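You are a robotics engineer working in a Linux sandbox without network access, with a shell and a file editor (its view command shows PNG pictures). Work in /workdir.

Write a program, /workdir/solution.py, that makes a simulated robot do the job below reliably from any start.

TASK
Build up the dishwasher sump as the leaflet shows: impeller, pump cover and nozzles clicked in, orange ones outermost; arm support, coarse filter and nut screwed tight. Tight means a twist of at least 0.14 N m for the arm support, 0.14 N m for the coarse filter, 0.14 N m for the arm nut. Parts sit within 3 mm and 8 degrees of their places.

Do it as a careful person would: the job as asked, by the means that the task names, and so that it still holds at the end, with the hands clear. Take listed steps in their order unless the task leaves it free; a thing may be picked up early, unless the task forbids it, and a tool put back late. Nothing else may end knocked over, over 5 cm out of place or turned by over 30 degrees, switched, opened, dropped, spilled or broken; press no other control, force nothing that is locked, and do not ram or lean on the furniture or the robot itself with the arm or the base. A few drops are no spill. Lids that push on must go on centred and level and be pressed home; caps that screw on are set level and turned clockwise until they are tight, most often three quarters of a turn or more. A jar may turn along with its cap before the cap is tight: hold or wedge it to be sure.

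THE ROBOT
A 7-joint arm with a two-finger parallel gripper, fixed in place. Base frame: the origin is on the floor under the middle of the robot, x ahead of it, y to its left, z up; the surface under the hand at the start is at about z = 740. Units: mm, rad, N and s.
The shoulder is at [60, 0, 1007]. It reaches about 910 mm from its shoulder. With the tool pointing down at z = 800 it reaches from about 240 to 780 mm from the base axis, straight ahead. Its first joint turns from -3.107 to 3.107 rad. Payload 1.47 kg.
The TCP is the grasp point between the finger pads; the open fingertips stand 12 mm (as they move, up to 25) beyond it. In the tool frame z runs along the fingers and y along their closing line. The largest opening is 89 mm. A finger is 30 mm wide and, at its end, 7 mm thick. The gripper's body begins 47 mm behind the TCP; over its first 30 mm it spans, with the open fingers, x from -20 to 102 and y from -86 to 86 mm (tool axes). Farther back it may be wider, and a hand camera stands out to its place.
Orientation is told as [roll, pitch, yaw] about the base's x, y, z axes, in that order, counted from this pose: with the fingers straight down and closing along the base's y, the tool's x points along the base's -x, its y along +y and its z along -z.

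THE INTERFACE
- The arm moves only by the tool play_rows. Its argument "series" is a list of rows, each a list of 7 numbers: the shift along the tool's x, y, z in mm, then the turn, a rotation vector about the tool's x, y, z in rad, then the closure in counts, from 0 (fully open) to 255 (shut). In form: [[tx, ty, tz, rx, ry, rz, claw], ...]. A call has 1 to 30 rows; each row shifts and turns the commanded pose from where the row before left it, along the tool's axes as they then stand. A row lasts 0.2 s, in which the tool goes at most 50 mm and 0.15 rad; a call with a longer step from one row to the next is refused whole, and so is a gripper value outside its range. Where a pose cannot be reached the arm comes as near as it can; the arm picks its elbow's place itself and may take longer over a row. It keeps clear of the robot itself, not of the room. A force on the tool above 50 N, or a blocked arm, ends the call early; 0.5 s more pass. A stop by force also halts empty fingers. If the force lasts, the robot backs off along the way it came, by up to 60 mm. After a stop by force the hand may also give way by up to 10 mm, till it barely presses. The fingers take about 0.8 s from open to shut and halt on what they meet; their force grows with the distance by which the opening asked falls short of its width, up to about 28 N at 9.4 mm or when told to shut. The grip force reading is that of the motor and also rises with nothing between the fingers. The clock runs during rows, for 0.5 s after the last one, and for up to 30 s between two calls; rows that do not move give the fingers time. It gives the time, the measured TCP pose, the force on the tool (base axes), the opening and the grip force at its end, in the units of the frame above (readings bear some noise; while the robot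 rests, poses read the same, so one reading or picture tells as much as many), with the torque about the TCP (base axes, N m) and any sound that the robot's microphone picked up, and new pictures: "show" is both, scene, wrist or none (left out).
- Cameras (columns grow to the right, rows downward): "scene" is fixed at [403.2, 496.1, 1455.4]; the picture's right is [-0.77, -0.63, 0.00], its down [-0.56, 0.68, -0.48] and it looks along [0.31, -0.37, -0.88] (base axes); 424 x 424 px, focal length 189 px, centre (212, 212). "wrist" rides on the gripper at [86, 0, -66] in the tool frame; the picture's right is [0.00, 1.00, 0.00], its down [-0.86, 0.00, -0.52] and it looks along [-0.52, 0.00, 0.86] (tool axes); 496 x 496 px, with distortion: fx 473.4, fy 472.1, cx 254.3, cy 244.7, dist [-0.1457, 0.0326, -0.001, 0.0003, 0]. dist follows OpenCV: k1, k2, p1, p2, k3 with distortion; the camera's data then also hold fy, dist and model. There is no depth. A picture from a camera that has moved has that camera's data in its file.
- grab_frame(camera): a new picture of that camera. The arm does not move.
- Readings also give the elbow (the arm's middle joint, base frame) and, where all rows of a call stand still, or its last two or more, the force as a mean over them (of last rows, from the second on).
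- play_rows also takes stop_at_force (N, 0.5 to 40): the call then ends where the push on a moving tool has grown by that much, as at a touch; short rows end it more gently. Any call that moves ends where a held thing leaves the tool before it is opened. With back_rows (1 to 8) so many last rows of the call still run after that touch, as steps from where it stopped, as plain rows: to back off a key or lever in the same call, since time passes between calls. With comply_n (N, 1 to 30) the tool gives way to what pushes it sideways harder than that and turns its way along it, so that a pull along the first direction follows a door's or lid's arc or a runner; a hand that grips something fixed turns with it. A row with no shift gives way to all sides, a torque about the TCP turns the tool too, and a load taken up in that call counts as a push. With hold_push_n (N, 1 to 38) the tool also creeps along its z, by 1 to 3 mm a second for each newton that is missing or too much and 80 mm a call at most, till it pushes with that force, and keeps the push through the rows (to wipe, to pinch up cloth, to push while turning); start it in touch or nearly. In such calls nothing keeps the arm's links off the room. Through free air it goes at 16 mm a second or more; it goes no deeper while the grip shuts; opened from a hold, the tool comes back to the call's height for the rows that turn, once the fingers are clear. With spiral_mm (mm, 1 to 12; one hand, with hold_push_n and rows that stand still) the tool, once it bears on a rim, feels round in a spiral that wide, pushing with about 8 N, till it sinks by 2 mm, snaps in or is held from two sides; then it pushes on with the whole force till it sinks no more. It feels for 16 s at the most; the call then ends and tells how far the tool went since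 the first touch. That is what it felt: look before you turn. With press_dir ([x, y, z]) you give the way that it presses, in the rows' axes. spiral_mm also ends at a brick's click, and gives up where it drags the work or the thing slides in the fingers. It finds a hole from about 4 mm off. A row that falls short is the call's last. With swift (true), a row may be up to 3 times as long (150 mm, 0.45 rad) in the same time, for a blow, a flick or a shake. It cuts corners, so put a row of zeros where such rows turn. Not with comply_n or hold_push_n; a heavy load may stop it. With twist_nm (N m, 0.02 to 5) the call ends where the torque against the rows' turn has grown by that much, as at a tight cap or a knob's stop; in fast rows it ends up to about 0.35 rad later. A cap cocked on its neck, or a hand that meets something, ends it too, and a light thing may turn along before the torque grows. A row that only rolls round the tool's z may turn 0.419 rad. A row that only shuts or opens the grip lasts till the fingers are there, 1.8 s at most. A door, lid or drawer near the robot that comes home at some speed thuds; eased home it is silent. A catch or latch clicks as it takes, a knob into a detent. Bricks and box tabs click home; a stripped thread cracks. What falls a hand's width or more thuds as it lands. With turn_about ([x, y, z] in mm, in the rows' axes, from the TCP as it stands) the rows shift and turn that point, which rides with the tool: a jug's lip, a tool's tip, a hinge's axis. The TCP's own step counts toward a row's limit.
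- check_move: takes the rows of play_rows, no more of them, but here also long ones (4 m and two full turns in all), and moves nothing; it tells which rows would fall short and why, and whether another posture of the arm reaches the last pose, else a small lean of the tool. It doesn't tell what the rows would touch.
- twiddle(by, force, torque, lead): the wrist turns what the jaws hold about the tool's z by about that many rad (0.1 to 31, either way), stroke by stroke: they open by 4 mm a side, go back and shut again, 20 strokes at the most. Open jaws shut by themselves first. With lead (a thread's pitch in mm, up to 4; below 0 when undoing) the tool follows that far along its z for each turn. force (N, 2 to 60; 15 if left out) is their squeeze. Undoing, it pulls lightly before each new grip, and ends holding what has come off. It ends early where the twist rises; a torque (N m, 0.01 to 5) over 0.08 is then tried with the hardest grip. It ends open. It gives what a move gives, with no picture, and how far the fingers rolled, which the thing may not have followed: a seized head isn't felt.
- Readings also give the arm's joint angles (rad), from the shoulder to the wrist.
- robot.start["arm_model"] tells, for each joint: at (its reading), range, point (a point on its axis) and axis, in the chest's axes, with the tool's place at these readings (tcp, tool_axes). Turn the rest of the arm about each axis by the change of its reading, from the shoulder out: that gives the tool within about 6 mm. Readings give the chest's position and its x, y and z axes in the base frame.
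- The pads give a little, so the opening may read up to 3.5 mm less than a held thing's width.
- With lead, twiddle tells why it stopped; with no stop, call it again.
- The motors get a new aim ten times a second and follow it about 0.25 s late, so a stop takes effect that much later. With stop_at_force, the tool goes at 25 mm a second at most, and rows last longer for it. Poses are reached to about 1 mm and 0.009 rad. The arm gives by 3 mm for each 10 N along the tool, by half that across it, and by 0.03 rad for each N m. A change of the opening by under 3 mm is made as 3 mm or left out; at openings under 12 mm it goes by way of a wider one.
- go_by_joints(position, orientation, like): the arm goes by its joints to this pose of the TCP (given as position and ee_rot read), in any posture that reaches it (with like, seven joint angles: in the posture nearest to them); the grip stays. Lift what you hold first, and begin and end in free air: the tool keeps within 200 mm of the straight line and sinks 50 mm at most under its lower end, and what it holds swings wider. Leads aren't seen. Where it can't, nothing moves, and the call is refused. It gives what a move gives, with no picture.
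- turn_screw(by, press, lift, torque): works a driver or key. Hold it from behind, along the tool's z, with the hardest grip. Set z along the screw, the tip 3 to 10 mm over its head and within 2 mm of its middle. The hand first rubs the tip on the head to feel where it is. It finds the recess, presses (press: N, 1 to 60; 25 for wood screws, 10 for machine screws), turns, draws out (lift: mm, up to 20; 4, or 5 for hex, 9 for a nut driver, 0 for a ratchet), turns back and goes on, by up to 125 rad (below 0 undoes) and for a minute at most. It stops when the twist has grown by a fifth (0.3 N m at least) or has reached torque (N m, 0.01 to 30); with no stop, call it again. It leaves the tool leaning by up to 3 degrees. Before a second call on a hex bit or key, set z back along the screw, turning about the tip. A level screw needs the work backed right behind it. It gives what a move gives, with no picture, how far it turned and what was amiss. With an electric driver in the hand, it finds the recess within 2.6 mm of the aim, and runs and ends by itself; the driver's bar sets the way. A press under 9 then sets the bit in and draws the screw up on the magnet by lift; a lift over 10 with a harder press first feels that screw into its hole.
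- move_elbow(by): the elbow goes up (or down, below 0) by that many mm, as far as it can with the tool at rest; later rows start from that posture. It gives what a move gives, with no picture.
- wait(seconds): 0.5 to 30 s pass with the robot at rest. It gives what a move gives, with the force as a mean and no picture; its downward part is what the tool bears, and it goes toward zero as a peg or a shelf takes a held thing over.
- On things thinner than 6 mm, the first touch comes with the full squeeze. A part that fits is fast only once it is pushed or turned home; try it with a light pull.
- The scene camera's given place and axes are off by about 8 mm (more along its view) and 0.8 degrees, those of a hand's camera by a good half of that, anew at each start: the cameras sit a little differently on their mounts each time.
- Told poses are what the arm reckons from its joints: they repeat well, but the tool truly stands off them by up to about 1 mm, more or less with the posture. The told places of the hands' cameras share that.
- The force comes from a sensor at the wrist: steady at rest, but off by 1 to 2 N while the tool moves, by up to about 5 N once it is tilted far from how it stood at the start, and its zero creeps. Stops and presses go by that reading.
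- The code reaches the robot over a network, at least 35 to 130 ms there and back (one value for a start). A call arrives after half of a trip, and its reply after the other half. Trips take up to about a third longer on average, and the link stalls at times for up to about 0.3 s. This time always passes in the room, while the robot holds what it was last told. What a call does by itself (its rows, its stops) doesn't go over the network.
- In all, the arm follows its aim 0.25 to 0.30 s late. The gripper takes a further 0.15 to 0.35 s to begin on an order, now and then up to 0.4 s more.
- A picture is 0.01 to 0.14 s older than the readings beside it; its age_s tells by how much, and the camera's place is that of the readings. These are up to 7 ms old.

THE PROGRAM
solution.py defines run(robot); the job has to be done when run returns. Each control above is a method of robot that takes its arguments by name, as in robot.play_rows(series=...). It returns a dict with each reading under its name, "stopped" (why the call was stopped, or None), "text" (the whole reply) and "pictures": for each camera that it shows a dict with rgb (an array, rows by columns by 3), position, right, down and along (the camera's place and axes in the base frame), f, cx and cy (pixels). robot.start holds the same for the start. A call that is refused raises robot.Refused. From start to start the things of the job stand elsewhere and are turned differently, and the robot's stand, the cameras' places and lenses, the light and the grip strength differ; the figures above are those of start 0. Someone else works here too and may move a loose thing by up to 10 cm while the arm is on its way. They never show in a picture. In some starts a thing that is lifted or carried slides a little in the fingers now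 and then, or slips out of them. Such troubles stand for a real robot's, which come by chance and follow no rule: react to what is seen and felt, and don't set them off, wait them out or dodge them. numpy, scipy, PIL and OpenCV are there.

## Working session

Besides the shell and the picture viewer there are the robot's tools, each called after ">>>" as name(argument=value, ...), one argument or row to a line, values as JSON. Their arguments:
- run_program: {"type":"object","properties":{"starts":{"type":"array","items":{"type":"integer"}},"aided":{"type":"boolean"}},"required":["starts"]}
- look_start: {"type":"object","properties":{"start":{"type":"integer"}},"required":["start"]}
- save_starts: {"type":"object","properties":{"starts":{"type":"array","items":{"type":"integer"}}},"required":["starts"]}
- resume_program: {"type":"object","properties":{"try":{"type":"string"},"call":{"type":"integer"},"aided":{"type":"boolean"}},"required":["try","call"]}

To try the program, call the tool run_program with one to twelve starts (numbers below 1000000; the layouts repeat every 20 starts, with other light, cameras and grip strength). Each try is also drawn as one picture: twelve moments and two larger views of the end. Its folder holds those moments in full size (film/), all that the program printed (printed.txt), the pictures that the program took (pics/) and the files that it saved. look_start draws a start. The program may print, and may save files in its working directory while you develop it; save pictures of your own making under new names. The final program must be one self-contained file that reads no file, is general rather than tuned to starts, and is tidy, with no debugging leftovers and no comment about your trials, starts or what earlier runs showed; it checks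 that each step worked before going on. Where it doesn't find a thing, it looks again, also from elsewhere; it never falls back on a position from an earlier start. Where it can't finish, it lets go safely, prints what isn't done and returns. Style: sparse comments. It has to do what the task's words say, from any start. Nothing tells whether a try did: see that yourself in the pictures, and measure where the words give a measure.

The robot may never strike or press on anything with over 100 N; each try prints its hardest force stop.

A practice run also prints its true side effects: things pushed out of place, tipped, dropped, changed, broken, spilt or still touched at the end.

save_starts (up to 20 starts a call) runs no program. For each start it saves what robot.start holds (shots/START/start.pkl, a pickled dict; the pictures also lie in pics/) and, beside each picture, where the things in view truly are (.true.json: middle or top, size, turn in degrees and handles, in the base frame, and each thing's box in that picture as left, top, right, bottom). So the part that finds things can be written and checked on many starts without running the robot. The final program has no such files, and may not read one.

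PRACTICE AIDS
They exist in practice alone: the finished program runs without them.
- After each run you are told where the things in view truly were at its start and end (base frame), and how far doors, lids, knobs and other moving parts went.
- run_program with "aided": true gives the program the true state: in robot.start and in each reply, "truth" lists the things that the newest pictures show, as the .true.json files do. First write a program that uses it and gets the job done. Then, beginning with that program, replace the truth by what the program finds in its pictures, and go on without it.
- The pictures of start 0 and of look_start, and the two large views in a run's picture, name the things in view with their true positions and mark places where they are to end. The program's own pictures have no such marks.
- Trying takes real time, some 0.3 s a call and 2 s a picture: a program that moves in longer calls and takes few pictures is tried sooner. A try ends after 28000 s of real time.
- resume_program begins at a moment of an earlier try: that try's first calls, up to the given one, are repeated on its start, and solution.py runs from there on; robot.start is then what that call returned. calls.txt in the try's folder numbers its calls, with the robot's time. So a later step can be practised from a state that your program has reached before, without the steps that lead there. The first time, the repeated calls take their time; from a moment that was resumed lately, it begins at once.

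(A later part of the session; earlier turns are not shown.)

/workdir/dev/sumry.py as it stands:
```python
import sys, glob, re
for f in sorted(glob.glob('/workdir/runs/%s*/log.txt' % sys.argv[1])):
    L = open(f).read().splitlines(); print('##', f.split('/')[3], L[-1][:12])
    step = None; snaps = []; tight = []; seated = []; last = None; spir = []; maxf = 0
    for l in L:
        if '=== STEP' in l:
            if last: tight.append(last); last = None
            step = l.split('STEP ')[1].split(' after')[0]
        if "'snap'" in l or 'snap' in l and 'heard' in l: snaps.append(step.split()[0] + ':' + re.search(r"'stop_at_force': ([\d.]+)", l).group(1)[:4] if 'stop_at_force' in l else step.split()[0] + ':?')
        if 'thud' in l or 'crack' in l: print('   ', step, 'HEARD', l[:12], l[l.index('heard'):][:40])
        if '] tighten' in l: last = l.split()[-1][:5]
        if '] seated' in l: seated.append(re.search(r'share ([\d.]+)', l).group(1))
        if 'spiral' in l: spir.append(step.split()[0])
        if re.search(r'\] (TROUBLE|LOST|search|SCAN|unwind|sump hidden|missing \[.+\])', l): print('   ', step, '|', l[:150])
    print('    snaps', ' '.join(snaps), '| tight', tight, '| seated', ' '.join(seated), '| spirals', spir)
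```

```bash
cd /workdir; python3 dev/sumry.py 030; grep -n "=== STEP 8" runs/030_start158/log.txt; tail -40 runs/030_start158/log.txt | cut -c1-260
```

```text
## 030_start153 [494 1180]  
    None | [9 22] unwind [ 2.05 -0.5  -1.8   1.52 -0.68  1.    0.38]
    5 filter screen | [140 367] search filter screen 2 [632.07 616.54 748.84]
    5 filter screen | [146 380] unwind [ 0.36  1.45  0.94  0.82 -0.29  0.51 -0.95]
    snaps 2:20 3:20 10:12 11:12 12:12 13:12 14:12 15:12 | tight ['0.23', '0.22', '0.23'] | seated 0.73 0.66 0.60 0.73 0.46 0.69 0.58 0.65 0.69 0.57 | spirals ['1', '2', '3', '5', '6', '16']
## 030_start155 [480 1114]  
    snaps 2:28.0 3:28.0 10:12 11:12 12:12 13:12 14:12 15:12 | tight ['0.22', '0.210', '0.21'] | seated 0.88 0.68 0.67 0.73 0.58 0.71 0.68 0.69 0.79 0.67 | spirals ['2', '5', '16']
## 030_start158 [274 661]   
    0 diverter disc | [37 135] TROUBLE the diverter disc has turned in its seat
    3 pump cover | [91 229] search pump cover 2 [ 396.19 -175.28  751.66]
    7 coarse filter HEARD [205 506]    heard': 'thud'} 
    7 coarse filter | [205 506] TROUBLE a move was stopped in row 6: the held thing left the tool; the commanded pose is now the measured one
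    7 coarse filter | [206 507] LOST coarse filter [ 467.84 -263.28  906.16]
    7 coarse filter | [209 512] search coarse filter 2 [ 475.67 -335.63  773.27]
    9 spray arm | [266 642] unwind [ 0.61 -0.38 -0.5   2.86 -0.3   0.64 -2.74]
    9 spray arm HEARD [268 646]    heard': 'thud'} dq [ 0.37 -0.53 -0.37  0
    9 spray arm | [268 646] TROUBLE a move was the held thing left the tool; the commanded pose is now the measured one
    9 spray arm | [269 647] LOST spray arm [371.36  41.6  917.86]
    9 spray arm | [272 655] search spray arm 2 [357.04  41.05 749.36]
    9 spray arm | [272 655] TROUBLE there is no way to take the spray arm
    9 spray arm | [272 655] TROUBLE there is no way to take the spray arm
    9 spray arm | [272 655] TROUBLE there is no way to take the spray arm
    snaps 2:28.0 3:20 | tight ['0.229', '0.25'] | seated 0.80 0.86 0.67 0.75 0.75 0.61 0.75 0.70 | spirals ['0', '0', '2', '3', '5']
## 030_start159 [486 1147]  
    1 check valve | [34 112] unwind [ 2.03 -0.51 -2.    2.07 -0.59  0.94 -0.18]
    3 pump cover | [67 181] search pump cover 2 [ 285.71 -128.11  752.66]
    13 blue nozzle HEARD [318 748]    heard': 'thud'} 
    13 blue nozzle | [318 748] TROUBLE a move was stopped in row 7: the held thing left the tool; the commanded pose is now the measured one
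    13 blue nozzle | [319 749] LOST blue nozzle [487.36 219.83 907.01]
    13 blue nozzle | [322 754] search blue nozzle 2 [363.56 163.31 750.99]
    snaps 2:20 3:20 10:12 11:12 12:12 13:12 14:12 15:12 | tight ['0.229', '0.23', '0.199'] | seated 0.74 0.68 0.66 0.74 0.53 0.74 0.66 0.38 0.78 0.58 | spirals ['8', '8', '9', '16', '17']
## 030_start161 [449 1103]  
    0 diverter disc | [31 111] LOST diverter disc [513.72 -35.83 803.38]
    0 diverter disc | [32 112] TROUBLE the diverter disc did not go in
    0 diverter disc | [34 116] search diverter disc 2 []
    0 diverter disc | [46 145] SCAN #8 diverter disc [0.88] at [65.03 -0.16 44.33] ERR [-0.7  -0.17  0.2 ] tilt 0.4/0.0 yaw -92.8/-92.0
    snaps 2:20 3:20 10:12 11:12 12:12 13:12 14:12 15:12 | tight ['0.22', '0.22', '0.229'] | seated 0.65 0.59 0.65 0.56 0.65 0.61 0.65 0.74 0.56 | spirals ['1', '5', '9', '16']
## 030_start164 [474 1059]  
    snaps 2:20 3:20 10:8.39 11:12 12:12 13:16.7 14:12 15:16.7 | tight ['0.22', '0.22', '0.22'] | seated 0.78 0.68 0.61 0.55 0.53 0.70 0.63 0.65 0.75 0.55 | spirals ['1', '2', '3', '5', '16']
## 030_start167 [589 1381]  
    2 impeller | [66 168] search impeller 2 [ 654.06 -353.66  748.54]
    11 blue nozzle | [285 666] TROUBLE a move was stopped in row 13: the held thing left the tool; the commanded pose is now the measured one
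    11 blue nozzle | [286 667] LOST blue nozzle [492.36 299.39 784.51]
    11 blue nozzle | [289 672] search blue nozzle 2 []
    11 blue nozzle | [297 694] unwind [ 2.24 -0.79 -1.5   1.49 -1.07  1.21  0.55]
    11 blue nozzle | [303 709] search blue nozzle 12 []
    11 blue nozzle | [319 774] SCAN #96 blue nozzle [0.0, 0.8] at [-117.77 -122.04    8.6 ] ERR [0.11 0.59 0.29] tilt 89.6/90.0 yaw 16.7/-73.0
    12 orange nozzle | [361 874] TROUBLE the orange nozzle did not click in
    13 blue nozzle | [412 978] unwind [ 1.1   1.06 -1.07  1.43 -2.28 -1.23  1.72]
    snaps 2:20 3:20 10:12 11:12 12:12 13:12 14:16.7 15:12 | tight ['0.24', '0.23', '0.24'] | seated 0.82 0.74 0.71 0.77 0.59 0.79 0.73 0.72 0.77 0.68 | spirals ['0', '2', '3', '8', '8']
## 030_start168 [483 1107]  
    0 diverter disc | [25 100] search diverter disc 2 [599.94  53.58 747.6 ]
    5 filter screen | [158 399] unwind [ 1.97 -0.35 -2.66  2.53  0.02 -0.39 -0.26]
    snaps 2:28.0 3:28.0 10:12 11:12 12:12 13:12 14:12 15:12 | tight ['0.23', '0.22', '0.21'] | seated 0.80 0.64 0.71 0.74 0.54 0.78 0.67 0.70 0.69 0.62 | spirals ['2']
509:[246 597] === STEP 8 bearing ring after call 246 cpu 57
[254 616]    . play_ {'series': 2} p [477.3, 88.7, 928.2] F [ 0.  -0.2 -0.1] T [0.04, 0.0, 0.0] w 34.7   
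[255 620]    . play_ {'series': 18, 'stop_at_force': 4} p [478.2, 89.1, 872.0] F [-0.3 -0.4  0.3] T [0.04, -0.03, 0.0] w 34.7 STOP in row 17: the force on the tool chan  
[255 620] contact [ 0.06  0.28 -0.01]
[256 621]    . play_ {'series': 3} p [478.3, 89.1, 872.0] F [-0.3 -0.3  0.2] T [0.02, -0.05, 0.0] w 34.7   
[256 621] in [ 0.16  0.28 -0.01]
[257 622]    . play_ {'series': 1} p [478.3, 89.1, 872.0] F [-0.1 -0.4 -0. ] T [0.03, -0.01, 0.0] w 43.9   
[258 624]    . play_ {'series': 4} p [478.3, 88.9, 917.1] F [-0.4 -0.1 -0.5] T [0.01, -0.07, 0.0] w 43.9   
[259 624]    . play_ {'series': 1, 'show': 'wrist'} p [478.4, 89.0, 917.9] F [-0.2 -0.3 -0.6] T [0.03, -0.03, 0.0] w 43.9   
[259 624] seated #83 bearing ring share 0.70 moved [-0.39  0.09 -0.95] tool [-0.34 -0.18  0.96] rot [0. 0. 0.] ERR [-2.02 -1.3  -1.59] tilt 0.0/0.0 yaw -44.2/-119.0
[259 624] === STEP 9 spray arm after call 259 cpu 58
[259 624] route spray arm [344.32  48.95 749.36] Hold(width=39, low=16.8, high=20, across=None) 0.0 5.206917659489958 [ 401.39 -343.45  739.36]
[260 627]    . play_ {'series': 1} p [478.3, 89.0, 917.8] F [-0.2 -0.3 -0.6] T [0.04, -0.01, -0.01] w 53.3   
[260 627] way 4 946.9983575143118 [ 0.25 -0.07 -0.04  2.27  0.    0.95 -0.07]
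[261 634]    . play_ {'series': 29, 'show': 'wrist'} p [344.0, 48.3, 826.4] F [ 0.5 -0.1 -1.1] T [0.02, -0.04, 0.0] w 53.3   
[261 634] landed [-0.32 -0.65  1.25]
[261 634] measure #84 spray arm share 0.80 moved [-0.01  0.42  0.  ] tool [0.02 0.41 0.  ] rot [ 0.    0.   -0.01] ERR [-0.69 -0.63 -0.64] tilt 0.0/0.0 yaw 88.9/89.0
[262 635]    . play_ {'series': 1} p [343.5, 48.7, 812.0] F [ 0.1 -0.3 -0.4] T [0.04, 0.02, 0.0] w 53.3   
[263 637]    . play_ {'series': 6, 'stop_at_force': 9} p [343.9, 48.6, 781.0] F [ 0.  -0.2 -0.3] T [0.03, 0.0, 0.01] w 53.3   
[264 639]    . play_ {'series': 8, 'stop_at_force': 2} p [344.4, 49.1, 778.6] F [-0.4 -0.2  0.1] T [0.04, -0.06, 0.01] w 53.3 STOP in row 7: the force on the tool chang  
[265 641]    . play_ {'series': 1} p [344.9, 49.2, 780.2] F [ 0.1 -0.6  3.4] T [0.14, 0.04, 0.08] w 40.0   
[266 642]    . play_ {'series': 3} p [344.4, 48.6, 819.6] F [-0.1 -0.5 -2. ] T [0.07, -0.01, 0.0] w 40.0   
[266 642] unwind [ 0.61 -0.38 -0.5   2.86 -0.3   0.64 -2.74]
[267 644]    . play_ {'series': 5} p [344.0, 48.5, 919.0] F [-0.4 -0.5 -1.1] T [0.02, -0.01, -0.01] w 40.0   
[268 646]    . go_by [ 0.17 -0.03 -0.    1.75  0.    1.42 -2.  ] p [377.5, 42.8, 951.5] F [4.9 3.1 3.7] T [-0.29, 0.46, 0.0] w 10.4 STOP  thing left the tool; the commanded pose is now the measured one {'heard': 'thud'} dq [ 0.37 -0.53 -0.37  0.82 -0.22 -0.32 
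[268 646] TROUBLE a move was the held thing left the tool; the commanded pose is now the measured one
[269 647]    . play_ {'series': 3} p [371.8, 41.4, 948.7] F [-0.  -0.5 -0.5] T [0.04, -0.01, 0.01] w 0.0   
[269 647] LOST spray arm [371.36  41.6  917.86]
[270 648]    . play_ {'series': 1} p [371.8, 41.4, 948.7] F [ 0.  -0.5 -0.4] T [0.08, -0.02, 0.01] w 53.6   
[270 648] way 2 1035.8122241810277 [ 0.54 -0.56 -0.37  2.58 -0.22  1.1  -2.65]
[271 654]    . play_ {'series': 24, 'show': 'wrist'} p [390.1, 6.6, 1036.6] F [ 0.  -0.6 -0.3] T [0.03, -0.01, 0.02] w 53.6   
[271 654] landed [-0.32 -0.1   0.79]
[271 654] way 2 1035.8122241810274 [-0.16 -0.71  0.14  2.51  0.11  1.11 -0.1 ]
[272 655]    . play_ {'series': 4, 'show': 'wrist'} p [380.5, 80.7, 1036.3] F [-0.1 -0.2 -0.4] T [0.07, -0.03, 0.02] w 53.6   
[272 655] landed [-0.09  0.42  0.49]
[272 655] search spray arm 2 [357.04  41.05 749.36]
[272 655] TROUBLE there is no way to take the spray arm
[272 655] TROUBLE there is no way to take the spray arm
[272 655] TROUBLE there is no way to take the spray arm
[273 659]    . play_ {'series': 1} p [380.5, 80.5, 1036.2] F [-0.  -0.5 -0.3] T [0.07, -0.03, 0.02] w 88.4   
[274 661]    . play_ {'series': 5} p [380.2, 80.1, 1116.2] F [-0.2 -0.4 -0.1] T [0.02, 0.02, 0.0] w 88.4   
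```

```bash
cd /workdir/dev; cat src/a_base.py src/b_shapes.py src/c_arm.py
```

```text
"""Builds up the dishwasher sump in the order of its leaflet.

Parts are found by colour and measured by fitting their edges in wrist pictures.
Lengths are in mm, angles in rad.
"""
import contextlib
import functools
import itertools
from typing import NamedTuple

import cv2
import numpy as np
from scipy.ndimage import distance_transform_edt, maximum_filter
from scipy.spatial import cKDTree
from scipy.spatial.transform import Rotation

TABLE = 740.0
X, Y, Z = np.eye(3)
DOWN = np.diag([-1.0, 1.0, -1.0])
norm = np.linalg.norm


class Trouble(Exception):
    """A step did not work out."""


class Refusal(Trouble):
    """The robot refused a call."""


def turn(vector):
    return cv2.Rodrigues(np.asarray(vector, float))[0]


def rotvec(R):
    return cv2.Rodrigues(np.ascontiguousarray(R))[0].ravel()


def wrap(angle, period=2 * np.pi):
    return (angle + period / 2) % period - period / 2


def ramp(value, start, end):
    return np.clip((value - start) / (end - start), 0, 1)


def flat(angle):
    return np.array([np.cos(angle), np.sin(angle), 0.0])


def bearing(vector):
    return np.arctan2(vector[1], vector[0])


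def between(a, b):
    return np.arctan2(norm(np.cross(a, b)), a @ b)


def swing(a, b):
    """The least rotation that takes direction a to direction b."""
    axis = np.cross(a, b)
    return turn(axis / norm(axis) * between(a, b)) if norm(axis) > 1e-9 else np.eye(3)


def hand(heading, lean=0.0):
    """Tool axes with the camera on the side of heading and the fingers leaning that way."""
    return turn(Z * (heading - np.pi)) @ turn(Y * lean) @ DOWN


class Pose:
    def __init__(self, p=(0, 0, 0), R=np.eye(3)):
        self.p, self.R = np.array(p, float), R

    def __matmul__(self, other):
        return Pose(self.out(other.p), self.R @ other.R)

    def __add__(self, shift):
        return Pose(self.p + shift, self.R)

    def inverse(self):
        return Pose(-self.p @ self.R, self.R.T)

    def out(self, points):
        return points @ self.R.T + self.p

    def into(self, points):
        return (points - self.p) @ self.R

    def turned(self, R, pivot):
        return Pose(R @ (self.p - pivot) + pivot, R @ self.R)

    def back(self, distance):
        return self + -distance * self.R[:, 2]

    @property
    def axis(self):
        return self.R[:, 2]

    @property
    def yaw(self):
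        return bearing(self.R[:, 0])


def gap(points, others):
    return cKDTree(others).query(points)[0].min()
class Sweep:
    """An (r, z) outline swept round a rectangular core; a solid of revolution if there is none."""
    CELL = 0.2

    def __init__(self, outline, at=(0, 0), core=(0, 0), taper=0.0):
        self.outline = np.array(outline, float)
        self.at, self.core, self.taper = np.array(at, float), np.array(core, float), taper
        self.corner = np.array([0, self.outline[:, 1].min() - 2])
        cells = (self.outline - self.corner) / self.CELL
        mask = np.zeros(cells.max(0).astype(int)[::-1] + 12, np.uint8)
        cv2.fillPoly(mask, [np.round(cells * 16).astype(np.int32)], 1, shift=4)
        self.depth = self.CELL * (cv2.distanceTransform(mask, cv2.DIST_L2, 3)
                                  - cv2.distanceTransform(1 - mask, cv2.DIST_L2, 3))

    def inside(self, points):
        """How deep the points lie in the solid."""
        x, y = np.abs(points[..., 0] - self.at[0]), np.abs(points[..., 1] - self.at[1])
        r = np.hypot(np.maximum(x - self.core[0], 0), np.maximum(y - self.core[1] + self.taper * x, 0))
        rows, columns = self.depth.shape
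        return self.depth[np.clip((points[..., 2] - self.corner[1]) / self.CELL + 0.5, 0, rows - 1).astype(int),
                          np.minimum(r / self.CELL + 0.5, columns - 1).astype(int)]

    def loop(self, r, z, step):
        """Points and tangents once round the core."""
        a, b = self.core
        arc = np.linspace(0, np.pi / 2, 16)
        quarter = np.vstack([[a + r, 0], np.c_[a + r * np.cos(arc), b - self.taper * a + r * np.sin(arc)], [0, b + r]])
        length = np.r_[0, np.cumsum(norm(np.diff(quarter, axis=0), axis=1) + 1e-6)]
        count = max(2, int(length[-1] / step))
        s = (np.arange(count) + 0.5) / count * length[-1]
        here, ahead = (np.c_[np.interp(s + d, length, quarter[:, 0]), np.interp(s + d, length, quarter[:, 1])]
                       for d in (-0.02, 0.02))
        way = (ahead - here) / (norm(ahead - here, axis=1)[:, None] + 1e-9)
        return np.vstack([np.c_[here * sign + self.at, np.full(count, z), way * sign, np.zeros(count)]
                          for sign in itertools.product((1, -1), repeat=2)])

    def sides(self):
        return [(a, b) for a, b in zip(self.outline, np.roll(self.outline, -1, 0)) if a[0] or b[0]]

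    def edges(self, step):
        return np.vstack([self.loop(r, z, min(step, r / 2 + self.core.max())) for r, z in self.outline if r > 0])

    def limbs(self, eye, step):
        """The lines along which round walls turn away from the eye."""
        lines = [np.zeros((0, 6))]
        sight = eye[:2] - self.at
        for (r, z0), (r1, z1) in self.sides():
            if r == r1 and z1 > z0 + 2 and r < norm(sight) and not self.core.any():
                z = np.linspace(z0 + 0.5, z1 - 0.5, int((z1 - z0) / step) + 2)
                for sign in (1, -1):
                    foot = self.at + r * flat(bearing(sight) + sign * np.arccos(r / norm(sight)))[:2]
                    lines.append(np.c_[np.tile(foot, (len(z), 1)), z, np.tile(Z, (len(z), 1))])
        return np.vstack(lines)

    def skin(self, step, caps=True):
        rings = [self.loop(r, z, step)[:, :3] for a, b in self.sides() if caps or a[0] == b[0]
                 for r, z in np.linspace(a, b, int(norm(b - a) / step) + 1, endpoint=False)]
        if self.core.any():
            x, y = np.meshgrid(*(np.linspace(-c, c, int(2 * c / step) + 2) for c in self.core))
            top = np.c_[x.ravel() + self.at[0], y.ravel() + self.at[1], np.full(x.size, self.outline[-1, 1])]
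            rings.append(top[np.abs(y.ravel()) <= self.core[1] - self.taper * np.abs(x.ravel())])
        return np.vstack(rings)


def block(r, z0, z1, **where):
    return Sweep([(0, z0), (r, z0), (r, z1), (0, z1)], **where)


class Shape:
    """A main solid, less its holes, with fittings. Its origin is the middle of its underside.

    tilts: how its axis can stand when it rests, the usual ways first. period: after what turn it looks the same.
    """

    def __init__(self, colour, main, holes=(), fittings=(), tilts=(0,), period=0.0):
        self.colour, self.main, self.holes, self.fittings = colour, main, holes, fittings
        self.tilts, self.period = np.radians(tilts), period
        size = 2 * (main.core.max() + main.outline[:, 0].max())
        self.step = np.clip(size / 40, 0.8, 3.0)
        self.skin = self.gather(lambda sweep: sweep.skin(np.clip(size / 25, 2.0, 4.5), sweep not in holes))
        self.lines = self.gather(lambda sweep: sweep.edges(self.step))
        self.low, self.high = self.skin.min(0) - 0.5, self.skin.max(0) + 0.5
        self.height = self.skin[:, 2].max()
        self.middle = Z * self.height / 2
        self.radius = norm(self.skin - self.middle, axis=1).max()
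        self.small = self.radius < 17.5

    def gather(self, sample):
        points = sample(self.main)
        for hole in self.holes:
            points = points[hole.inside(points) < -0.3]
        return np.vstack([points] + [sample(sweep) for sweep in (*self.holes, *self.fittings)])

    def solid(self, points):
        full = self.main.inside(points) > 0.45
        for hole in self.holes:
            full[full] = hole.inside(points[full]) < -0.3
        for fitting in self.fittings:
            full |= fitting.inside(points) > 0.45
        return full

    def edges(self, eye):
        return np.vstack([self.lines] + [sweep.limbs(eye, self.step) for sweep in (self.main, *self.fittings)])

    def resting(self, spot, yaw=0.0, tilt=0.0, level=TABLE):
        """Its pose when it rests on a level surface with its middle over the spot."""
        R = turn(Z * yaw) @ turn(Y * tilt)
        return Pose([*(spot[:2] - (R @ self.middle)[:2]), level - (self.skin @ R[2]).min()], R)

    def all_rests(self, spot, level):
        return [self.resting(spot, yaw, tilt, level) for tilt in self.tilts
                for yaw in np.arange(0, 6.2 if tilt % np.pi else 0.1, np.pi / 4)]


NECK, WELL, PUMP, DRAIN = (65, 0), (-70, 0), (0, -50), (0, 52)
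JETS = (50, 95, 140)
NOZZLE = [(0, 0), (3.5, 0), (4.7, 1.6), (4.7, 7.2), (8.4, 7.2), (8.4, 16.2), (5.9, 19.3), (1.8, 19.3), (0, 19.3)]
SHAPES = {
    'sump': Shape(
        'grey', Sweep([(0, 38), (30.2, 38), (30.2, 73), (26.1, 73), (26.1, 66), (19.2, 66), (19.2, 42), (0, 42)],
                      core=(109.8, 59.8)),
        holes=[block(40.75, 4.4, 42, at=WELL), block(23.8, 36.2, 42, at=PUMP), block(9.85, 34.2, 42, at=DRAIN),
               block(33.8, 36.2, 42, at=NECK)],
        fittings=[Sweep([(33.8, 36.2), (36.6, 36.2), (36.6, 50), (33.8, 50)], at=NECK),
                  Sweep([(40.75, 0), (44, 0), (44, 40), (40.75, 40)], at=WELL),
                  Sweep([(0, 4.4), (19, 4.4), (19, 15), (16, 18), (0, 18)], at=WELL),
                  block(4, 36.2, 49, at=NECK), block(2.5, 36.2, 47, at=PUMP)], period=2 * np.pi),
    'diverter disc': Shape(
        'green', Sweep([(4.4, 0), (32.5, 0), (32.5, 4), (9, 4), (9, 15), (8, 16), (4.4, 16)]),
        holes=[block(6.9, 0, 4, at=21 * flat(a)[:2]) for a in (0, 2 * np.pi / 3)], period=2 * np.pi),
    'check valve': Shape(
        'red', Sweep([(0, 0), (8.2, 0), (9.3, 1.5), (9.3, 7.4), (5.7, 7.4), (5.7, 22.4), (4.3, 23.9), (0, 23.9)]),
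        tilts=(0, 101)),
    'impeller': Shape(
        'white', Sweep([(2.8, 0), (19.7, 0), (19.7, 2.4), (7, 2.4), (7, 16.8), (6, 17.7), (2.8, 17.7)])),
    'pump cover': Shape('dark', Sweep([(0, 0), (23.4, 0), (23.4, 23.1), (21.9, 24.6), (0, 24.6)])),
    'arm support': Shape(
        'dark', Sweep([(0, 13.4), (38.8, 13.4), (38.8, 1), (39.9, 0), (42, 0), (42, 16.5), (40.5, 18), (15, 18),
                       (15, 62.8), (10, 62.8), (10, 101), (8.3, 102.7), (4, 102.7), (4, 112), (2.9, 113.3), (0, 113.3)]),
        tilts=(0, 110.8)),
    'filter screen': Shape(
        'grey', block(25, 0, 3, core=(110, 60)),
        holes=[block(16.3, 0, 3, at=NECK), block(40.75, 0, 3, at=WELL)],
        fittings=[Sweep([(40.75, 0), (45, 0), (45, 14), (40.75, 14)], at=WELL), block(1, 3, 17, core=(4, 25))],
        period=2 * np.pi),
    'fine filter': Shape(
        'grey', Sweep([(36, 0), (39, 0), (39, 76), (40, 76), (40, 86), (36, 86)]), tilts=(0, 90)),
    'coarse filter': Shape(
        'blue', Sweep([(0, 82.8), (21.5, 82.8), (21.5, 0), (24, 0), (24, 82.8), (40.8, 82.8), (40.8, 85.7), (0, 85.7)]),
        fittings=[block(1, 85.7, 101.2, core=(21, 4.4))], tilts=(0, 78), period=np.pi),
    'bearing ring': Shape('white', Sweep([(10.5, 0), (18, 0), (18, 10), (11.5, 10), (10.5, 9)])),
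    'spray arm': Shape(
        'grey', block(6, 0, 16, core=(150, 18), taper=0.074),
        holes=[block(10.4, 0, 16)] + [block(5.15, 8.5, 16, at=(side * r, 0)) for r in JETS for side in (1, -1)],
        fittings=[Sweep([(10.4, 16), (19, 16), (19, 20), (10.4, 20)])], period=np.pi),
    'blue nozzle': Shape('blue', Sweep(NOZZLE), tilts=(0, 90, 57, 130, 180)),
    'orange nozzle': Shape('orange', Sweep(NOZZLE), tilts=(0, 90, 57, 130, 180)),
    'thrust washer': Shape('dark', Sweep([(10.7, 0), (16, 0), (16, 7.2), (11.6, 7.2), (10.7, 6.4)])),
    'arm nut': Shape(
        'blue', Sweep([(0, 12), (4.3, 12), (4.3, 0), (14.9, 0), (14.9, 12.8), (12.8, 15.9), (0, 15.9)]), tilts=(0, 90, 180)),
    'nozzle holder': Shape('tan', block(1, 0, 10, core=(64, 41.5)), period=np.pi),
    'leaflet': Shape('grey', block(1, 0, 8, core=(147.5, 209)), tilts=(60,)),
}


class Body:
    """A thing in the room; it moves along with its carrier, if it has one, and may be screwed fast to it."""

    def __init__(self, name, pose):
        self.name, self.shape = name, SHAPES[name]
        self.carrier, self.local, self.fast = None, pose, False

    @property
    def pose(self):
        return self.carrier.pose @ self.local if self.carrier else self.local

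    @pose.setter
    def pose(self, pose):
        self.local = self.carrier.pose.inverse() @ pose if self.carrier else pose

    @property
    def middle(self):
        return self.pose.out(self.shape.middle)

    def ride(self, carrier):
        pose, self.carrier = self.pose, carrier
        self.pose = pose

    def skin(self):
        return self.pose.out(self.shape.skin)
OPEN = 88.8
CAMERA = Pose([86.5, 0, -65.7], np.array([[0, 1, 0], [-0.856, 0, -0.517], [-0.517, 0, 0.856]]).T)


def fingertip(width):
    """How far the fingertips stand beyond the TCP."""
    return np.sqrt(55 ** 2 - (width / 2 - 9) ** 2) - 30


def hand_boxes(width):
    """Boxes (least corner, greatest corner) round the hand's half with y > 0: three of a finger, then the body."""
    half, tip = width / 2, fingertip(width)
    return np.array([[[-15, half, tip - 38], [15, half + 7, tip]],
                     [[-11, half + 4, tip - 40], [11, half + 13, tip - 16]],
                     [[-15, half + 2, tip - 56], [15, half + 20, tip - 37]],
                     [[-17, min(half + 2, 16), -100], [17, half + 41, tip - 50]],
                     [[-20, -1, -77], [20, 50, -47]],
                     [[-40, -1, -170], [40, 52, -77]],
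                     [[0, -1, -105], [112, 45, -47]]])


class Chain:
    """The arm's kinematics, used to choose postures with the elbow up."""
    WRIST = 247

    def __init__(self, start):
        model = start['arm_model']
        chest = Pose(start['chest position'], np.array(start['chest axes'], float).T)
        self.zero, self.limits = np.array(model['at']), np.array(model['range']) + [0.08, -0.08]
        self.points = chest.out(np.array(model['point'], float))
        axes = np.array(model['axis']) @ chest.R.T
        self.axes = axes / norm(axes, axis=1)[:, None]
        self.tool = chest @ Pose(model['tcp'], Rotation.from_matrix(np.array(model['tool_axes']).T).as_matrix())
        self.base = self.points[0] * [1, 1, 0]

    def forward(self, q):
        """The tool's pose, and each joint's axis and place."""
        R, shift, axes, points = np.eye(3), np.zeros(3), np.empty((7, 3)), np.empty((7, 3))
        for i in range(7):
            axes[i], points[i] = R @ self.axes[i], R @ self.points[i] + shift
            R = R @ turn(self.axes[i] * (q[i] - self.zero[i]))
            shift = points[i] - R @ self.points[i]
        return Pose(shift, R) @ self.tool, axes, points

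    def solve(self, pose, near=None):
        """Joint angles for the pose, or None."""
        wrist = pose.back(self.WRIST).p - self.points[1]
        if not 150 < norm(wrist) < 735:
            return None
        if near is None:
            far = ramp(norm(wrist[:2]), 250, 700)
            near = [bearing(wrist), 1.3 * far - 0.6, 0, 2.6 - 1.5 * far, 0, 1.1, -self.polar(pose)[5]]
        q = np.array(near, float)
        for i in range(45):
            tool, axes, points = self.forward(q)
            error = np.r_[(pose.p - tool.p) / 300, rotvec(pose.R @ tool.R.T)]
            J = np.r_[np.cross(axes, tool.p - points).T / 300, axes.T]
            inverse = J.T @ np.linalg.inv(J @ J.T + 1e-3 * np.eye(6))
            pull = -q * [0, 0, 0.5, 0, 0.08, 0, 0] * (i < 25)
            step = inverse @ error + pull - inverse @ (J @ pull)
            q += step * min(1, 0.4 / (np.abs(step).max() + 1e-9))
            if np.abs(step).max() < 2e-3:
                break
        within = np.all((q > self.limits[:, 0]) & (q < self.limits[:, 1])) and 0.45 < q[3] < 3.04
        clear_of_pole = q[0] > -0.15 or q[1] > -0.68
        return q if within and clear_of_pole and norm(error) < 3e-3 else None

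    def polar(self, pose):
        """The pose as seen from the base: reach, bearing, height, lean (two numbers) and roll."""
        way = pose.p - self.base
        R = turn(-Z * bearing(way)) @ pose.R
        lean = swing(-Z, R[:, 2])
        return np.r_[norm(way[:2]), bearing(way), way[2], rotvec(lean)[:2], bearing(lean.T @ R[:, 0])]

    def placed(self, polar):
        reach, angle, height, *lean, roll = polar
        return Pose(self.base + reach * flat(angle) + Z * height, turn(Z * angle) @ turn([*lean, 0]) @ hand(roll))

    def arc(self, start, end):
        """Poses, half a row apart, that lead round the base from one polar pose to the other."""
        poses = [self.placed(polar) for polar in np.linspace(start, end, 9)]
        steps = [before.inverse() @ after for before, after in zip(poses, poses[1:])]
        rows = int(8 * max(max(norm(step.p) / 46, norm(rotvec(step.R)) / 0.14) for step in steps)) + 1
        return [self.placed(polar) for polar in np.linspace(start, end, 2 * rows + 1)[1:]]


class Arm:
    """Moves the robot and keeps track of the measured and the commanded pose."""

    def __init__(self, robot):
        self.robot, self.chain, self.heard = robot, Chain(robot.start), ''
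        self.read(robot.start)
        self.aim, self.claw = self.pose, 0

    def read(self, reply):
        self.pose = Pose(reply['position'], Rotation.from_euler('xyz', reply['ee_rot']).as_matrix() @ DOWN)
        self.q, self.width = np.array(reply['joint angles']), reply['width']
        self.twist, self.heard = reply['ft_torque'][2], self.heard + str(reply.get('heard', ''))
        self.force = np.array(reply.get('mean force', reply['force']))  #dev
        trace(self, reply)  #dev
        return reply

    def call(self, control, **arguments):
        note_call(control, arguments)  #dev
        try:
            return self.read(getattr(self.robot, control)(**arguments))
        except self.robot.Refused as refusal:
            raise Refusal(f'the robot refused a move ({refusal})') from None

    def play(self, steps, rest=0, show='none', **options):
        """Plays steps (shift and turn in tool axes), then so many rows at rest."""
        rows = [[*map(float, step), self.claw] for step in [*steps, *np.zeros((rest, 6))]]
        for first in range(0, len(rows), 30):
            reply = self.call('play_rows', series=rows[first:first + 30], **options,
                              show=show if first + 30 >= len(rows) else 'none')
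            for row in rows[first:first + 30]:
                self.aim = self.aim @ Pose(row[:3], turn(row[3:6]))
            strayed = norm(self.aim.p - self.pose.p) > 4 or norm(rotvec(self.aim.R.T @ self.pose.R)) > 0.04
            if reply['stopped'] or strayed or 'hold_push_n' in options:
                self.aim = self.pose
                break
        return reply

    def settle(self):
        """At rest in free air the tool stands at its commanded pose, which a push may have shifted."""
        if norm(self.aim.p - self.pose.p) > 1.6 or norm(rotvec(self.aim.R.T @ self.pose.R)) > 0.015:
            self.aim = self.pose

    def follow(self, poses, rest=2, **options):
        steps = [before.inverse() @ after for before, after in zip([self.aim, *poses], poses)]
        return self.play([np.r_[step.p, rotvec(step.R)] for step in steps], rest, **options)

    def move(self, goal, step=30.0, rest=2, **options):
        """Goes in a straight line."""
        shift, spin = goal.p - self.aim.p, rotvec(goal.R @ self.aim.R.T)
        shares = np.linspace(0, 1, int(max(norm(shift) / step, norm(spin) / 0.12)) + 2)[1:]
        return self.follow([Pose(self.aim.p + s * shift, turn(s * spin) @ self.aim.R) for s in shares], rest, **options)

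    def jump(self, goal, q):
        R = goal.R @ DOWN
        angles = [np.arctan2(R[2, 1], R[2, 2]), -np.arcsin(np.clip(R[2, 0], -1, 1)), bearing(R[:, 0])]
        reply = self.call('go_by_joints', position=goal.p.tolist(), orientation=[*map(float, angles)], like=q.tolist())
        self.aim = goal if norm(goal.p - self.pose.p) < 3 else self.pose
        return reply

    def grip(self, width):
        self.claw = int(np.clip(round((OPEN - width) / 0.35), 0, 255)) if width > 0 else 255
        return self.play([], 1)
```

```bash
cd /workdir/dev; cat src/f_plan.py
```

```text
MARGINS = np.array([0, 0.5, 1, 1, 2, 4, 5])
ROOMY = 25.0
FLATTEST, WIDEST = 1.29, 1.8
SLIGHT_LEANS = tuple(np.radians(np.outer([10, 20, 30], [1, -1]).ravel()))
STEEP_LEANS = tuple(np.radians(np.outer([40, 50, 60, 70, 77, 85, 97, 110, 130, 150], [1, -1]).ravel()))


def hand_gap(points, width, most=ROOMY):
    """How far points, in tool axes, keep from the hand."""
    x, y, z = points[:, 0], np.abs(points[:, 1]), points[:, 2]
    for (low, high), margin in zip(hand_boxes(width), MARGINS):
        a, b = low - margin - most, high + margin + most
        near = (x > a[0]) & (x < b[0]) & (y > a[1]) & (y < b[1]) & (z > a[2]) & (z < b[2])
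        if near.any():
            close = np.c_[x[near], y[near], z[near]]
            most = min(most, norm(close - np.clip(close, low, high), axis=1).min() - margin)
    return most


def hand_height(tool, width, boxes=None):
    """The height of the lowest corner of the hand, or of its first boxes."""
    up = tool.R[2] * [1, -np.sign(tool.R[2, 1]), 1]
    return tool.p[2] + ((hand_boxes(width) * up).min(1).sum(1) - 2 * MARGINS)[:boxes].min()


class Space:
    """The room that some things and the table leave for the robot and its load."""

    def __init__(self, bodies, chain, level):
        self.points = np.vstack([body.skin() for body in bodies] + [chain.base])
        self.columns, self.tree = self.points.T.copy(), cKDTree(self.points)
        self.chain, self.level = chain, level

    def round_hand(self, tool, width):
        return hand_gap((tool.R.T @ self.columns).T - tool.p @ tool.R, width)

    def round_points(self, points, radii=0.0):
        distances = self.tree.query(points, distance_upper_bound=np.max(radii) + ROOMY)[0]
        return min(ROOMY, (distances - radii).min())

    def round_links(self, q):
        tool, _, joints = self.chain.forward(q)
        centres = np.vstack([[tool.back(d).p for d in (190, 230, 270)], np.linspace(joints[5], joints[3], 6)])
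        radii = np.r_[np.full(3, 55), np.full(6, 80)]
        return min(self.round_points(centres, radii), (centres[:, 2] - radii).min() - self.level)

    def round_tool(self, tool, width, load):
        room = min(self.round_hand(tool, width), hand_height(tool, width) - self.level)
        if load is None:
            return room
        points = tool.out(load)
        return min(room, self.round_points(points), points[:, 2].min() - self.level)

    def passable(self, poses, width, load):
        """Whether the hand and its load can go through the poses; near the ends they need less room."""
        ends = [(end, min(self.round_tool(end, width, load), 12)) for end in (poses[0], poses[-1])]
        for pose in poses[1:-1]:
            need = min(room - 1.5 + 0.2 * norm((pose.p - end.p)[:2]) + 15 * norm(rotvec(pose.R @ end.R.T))
                       for end, room in ends)
            if self.round_tool(pose, width, load) < min(need, 20):
                return False
        return True

    def reachable(self, poses, q):
        """Whether the arm can follow the poses from this posture."""
        for pose in poses:
            q = self.chain.solve(pose, q)
            if q is None or self.round_links(q) < -5:
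                return False
        return True


class Hold(NamedTuple):
    """Where a part can be pinched: its width, between which heights and, unless it is round, across which bearing."""
    width: float
    low: float
    high: float
    across: float = None

    def opened(self, by):
        return min(self.width + by, OPEN)


HOLDS = {
    'diverter disc': [Hold(18, 5.5, 15)],
    'check valve': [Hold(12, 11, 22)],
    'impeller': [Hold(14, 9.5, 17)],
    'pump cover': [Hold(46.8, 8.5, 23)],
    'arm support': [Hold(30, 22, 62), Hold(20, 64, 100), Hold(84, 1, 17)],
    'filter screen': [Hold(10, 4.5, 17, 0), Hold(52, 4.5, 17, np.pi / 2)],
    'fine filter': [Hold(80, 77.5, 86)],
    'coarse filter': [Hold(11, 87.5, 101, np.pi / 2), Hold(48, 5, 80)],
    'bearing ring': [Hold(36, 2, 10)],
    'spray arm': [Hold(48, 2, 16, np.pi / 2), Hold(39, 16.8, 20)],
    'blue nozzle': [Hold(17, 9.5, 16)],
    'orange nozzle': [Hold(17, 9.5, 16)],
    'thrust washer': [Hold(32, 1.8, 7.4)],
    'arm nut': [Hold(31.5, 2.5, 13)],
}


class Grasp(NamedTuple):
    cost: float
    hold: Hold
    lean: float
    opening: float
    tool: Pose


def above(tool, hold, floor):
    return all(hand_height(tool, hold.opened(by)) > floor + 1.5 for by in (0, 14))


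@functools.cache
def pad_places(name, hold, lean):
    """Tool poses on the part, with the camera toward its x, at which the pads bear well; the best come first."""
    R, tip, shape = hand(0, lean), fingertip(hold.width), SHAPES[name]
    skin = shape.skin @ turn(Z * (0 if hold.across is None else hold.across + np.pi / 2))
    line = np.linspace(Z * hold.low, Z * hold.high, 40)
    heights = np.arange(hold.low - 12 * bool(lean), hold.high + 12, max(1, (hold.high - hold.low) / 10))
    places = []
    for height, aside in itertools.product(heights, np.arange(-12, 13, 2) if lean else [0]):
        tool = Pose([aside, 0, height], R).back(tip)
        x, _, z = tool.into(line).T
        touching = (np.abs(x) < 13) & (z < tip - 1.5 * bool(lean) + 0.1) & (z > tip - 28)
        length = touching.mean() * (hold.high - hold.low)
        high_enough = not (shape.small and FLATTEST < abs(lean) < WIDEST) or hand_height(tool, hold.width, 1) > hold.low - 1.5
        if length > min(4.5, 0.45 * (hold.high - hold.low)) and high_enough:
            cost = 8 / min(length, 22) + abs(x[touching].mean()) / 40 + abs(height - shape.height / 2) / 200
            places.append((cost, tool))
    return [(cost, tool) for cost, tool in sorted(places, key=lambda place: place[0])
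            if all(hand_gap(tool.into(skin), hold.opened(by), 2) > 0.7 for by in (2, 14))]


def tipped(shape, grasp, pose):
    """How to let go of a part at a resting pose: the hand cannot lie flat, so a small part is left to settle."""
    if not shape.small:
        return pose
    if pose.axis[2] < 0.98:
        return pose + Z * max(0, pose.out(shape.skin)[:, 2].min() + 2.5 - hand_height(pose @ grasp.tool, grasp.hold.width, 1))
    foot = max(r for r, z in shape.main.outline if z == 0)
    angle = np.clip(abs(grasp.lean) - FLATTEST, 0, 0.6 * np.arctan(foot / shape.skin[:, 2].mean()))
    return pose @ Pose(Z * foot * np.sin(angle), turn(-np.sign(grasp.lean) * angle * grasp.tool.R[:, 1]))


class Planner:
    """Chooses grasps on a body, and places for it on the table."""

    def __init__(self, body, space, chart, shunned):
        self.body, self.space, self.chart, self.chain, self.shunned = body, space, chart, space.chain, shunned

    def access(self, tool, width):
        """The cost of coming to this pose along the tool's axis, and the posture there; None if it is barred."""
        room = self.space.round_hand(tool, width)
        q = self.chain.solve(tool) if room > 1 else None
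        if q is None or self.space.round_links(q) < 0 or any(self.chain.solve(near, q) is None
                                                             for near in (tool.back(80), tool + Z * 45)):
            return None
        room = min(room, *(self.space.round_hand(tool.back(d), width) for d in (22, 45)))
        wrist_reach = norm((tool.back(Chain.WRIST + 60).p - self.chain.base)[:2])
        strain = (ramp(abs(q[6]), 2.2, 2.9) + ramp(q[3], 0.9, 0.45) + ramp(q[3], 2.85, 3.05) + ramp(abs(q[4]), 1.5, 3)
                  + ramp(q[5], -1.2, -1.55) + 0.04 * abs(q[6]) + 2 * ramp(wrist_reach, 330, 170))
        failures = sum(norm(tool.p - bad.p) < 25 and norm(rotvec(tool.R.T @ bad.R)) < 0.4 for bad in self.shunned)
        if room > 1 and failures < 2:
            return 5 / min(room, 15) + between(tool.axis, -Z) ** 2 + strain + 2 * failures, q
        return None

    def blindness(self, tool, pose):
        """How far other things are in the way when the camera looks at the body from over the grasp."""
        sight = np.linspace(pose.out(self.body.shape.middle), tool.back(55).out(CAMERA.p), 24)[2:]
        return ramp(self.space.round_points(sight), 12, 4)

    def grasp(self, pose, hold, lean, heading, floor):
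        """The best grasp from this side that keeps the hand above the floor, if it can be reached."""
        name, frame = self.body.name, Pose(R=turn(Z * heading))
        if (pose.R @ frame.R @ hand(0, lean))[2, 2] > -0.35:
            return None
        cost, tool = next(((cost, frame @ tool) for cost, tool in pad_places(name, hold, lean)
                           if above(pose @ frame @ tool, hold, floor)), (0, None))
        if not tool or hand_gap(tool.into(self.body.shape.skin), hold.opened(7), 2) < 0.5:
            return None
        narrow = self.space.round_hand(pose @ tool, hold.opened(14)) < 5
        opening = hold.opened(7 if narrow else 14)
        access = self.access(pose @ tool, opening)
        if access:
            cost += access[0] + 0.5 * (narrow + HOLDS[name].index(hold)) + 3 * self.blindness(pose @ tool, pose)
            return Grasp(cost, hold, lean, opening, tool)
        return None

    def grasps(self, leans, pose=None, holds=None):
        """The grasps that can be reached, cheapest first; in the sump a shallow one may have to do."""
        pose, found = pose or self.body.pose, []
        foot = pose.out(self.body.shape.skin)[:, 2].min()
        for floor in foot + np.array([0, 3, 5, 9, 15] if foot > self.space.level + 25 else [0]):
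            for hold, lean in itertools.product(holds or HOLDS[self.body.name], leans):
                keyed = hold.across is not None
                headings = hold.across + np.array([-0.5, 0.5]) * np.pi if keyed else np.radians(range(0, 360, 15))
                found += filter(None, (self.grasp(pose, hold, lean, heading, floor) for heading in headings))
            if found:
                break
        return sorted(found, key=lambda grasp: grasp.cost)

    def places(self, grasp, poses, bias=0.0):
        """(cost, pose) for those poses that the body can be brought to in this grasp; bias favours a low last joint."""
        options = []
        for pose in poses:
            tool = tipped(self.body.shape, grasp, pose) @ grasp.tool
            access = above(tool, grasp.hold, self.space.level) and self.access(tool, grasp.hold.opened(8))
            if access:
                options.append((access[0] + bias * access[1][6], pose))
        return sorted(options, key=lambda option: option[0])

    def spots(self):
        """Bare places within easy reach, roomy and near ones first."""
        low, high = self.chart.table.min(0), self.chart.table.max(0)
        grid = np.mgrid[low[0]:high[0]:20, low[1]:high[1]:20].reshape(2, -1).T
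        reach = norm(grid - self.chain.base[:2], axis=1)
        room = np.minimum(cKDTree(self.space.points[:, :2]).query(grid)[0], [self.chart.inset(spot) - 15 for spot in grid])
        cost = (norm(grid - self.body.middle[:2], axis=1) / 400 + np.abs(reach - 490) / 200
                - np.minimum(room, self.body.shape.radius + 55) / 25)
        chosen = []
        for i in np.argsort(cost):
            if 290 < reach[i] < 660 and room[i] > 30 and all(norm(grid[i] - spot) > 45 for spot in chosen):
                chosen.append(grid[i])
        return chosen[:14]

    def rests(self, spot, tilt):
        """Resting poses at the spot in which the body keeps clear of the rest."""
        shape = self.body.shape
        poses = [shape.resting(spot, yaw, tilt, self.space.level) for yaw in np.radians(range(0, 360, 20))]
        return [pose for pose in poses if self.space.round_points(pose.out(shape.skin[::3])) > 15
                and min(self.chart.inset(point) for point in pose.out(shape.skin[::len(shape.skin) // 30])) > 12]

    def rest_places(self, grasp, poses):
        """The places among resting poses; a lying body is rolled so that the fingers close level."""
        roll = Pose(R=turn(Z * (np.pi * (grasp.lean < 0) - np.pi / 2 - bearing(grasp.tool.R[:, 1]))))
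        return self.places(grasp, [pose if pose.axis[2] > 0.98 else pose @ roll for pose in poses])

    def transfer(self, grasps, tilt, leans, holds=None):
        """A grasp, and a pose on the table to bring the body to, from which it can be taken with one of the leans."""
        rests = [self.rests(spot, tilt) for spot in self.spots()]
        kinds = {(grasp.hold, grasp.lean): grasp for grasp in grasps[::-1]
                 if abs(abs(grasp.lean) - tilt) < (1.2 if tilt else WIDEST)}
        plans = []
        for grasp in sorted(kinds.values(), key=lambda grasp: grasp.cost):
            for rank, poses in enumerate(rests):
                places = self.rest_places(grasp, poses)[:None if tilt else 1]
                found = [(grasp.cost + cost + then.cost + 0.1 * rank, grasp, pose) for cost, pose in places
                         for then in self.grasps(leans, pose, holds)[:1]]
                plans += found
                if found:
                    break
            if len(plans) > 3:
                break
        return min(plans, key=lambda plan: plan[0], default=(None,))[1:]

    def direct(self, seats, leans, holds):
        """A grasp in which the body can go straight to one of its seats."""
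        grasps = self.grasps(leans, holds=holds)[:12 if self.body.shape.period or len(leans) > 1 else 1]
        plans = [(grasp.cost + cost, grasp) for grasp in grasps for cost, _ in self.places(grasp, seats)]
        return min(plans, key=lambda plan: plan[0], default=(0, None))[1]

    def route(self, seats):
        """The next grasp, and the pose on the table where the body first has to go, if any; empty if there is no way."""
        shape, name = self.body.shape, self.body.name
        holds = HOLDS[name][:2 if name == 'filter screen' else 1]
        if self.body.pose.axis[2] > 0.98:
            grasp = self.direct(seats, (0, *SLIGHT_LEANS) if shape.radius > 100 else (0,), holds)
            if grasp:
                return grasp, None
        grasps = self.grasps((0, *SLIGHT_LEANS, *STEEP_LEANS))
        plan = self.transfer(grasps, 0, (0,), holds)
        if not plan and len(shape.tilts) > 1:
            plan = self.transfer(grasps, shape.tilts[1], STEEP_LEANS[10:14:2] if shape.small else STEEP_LEANS[4:10:2])
        return plan
```

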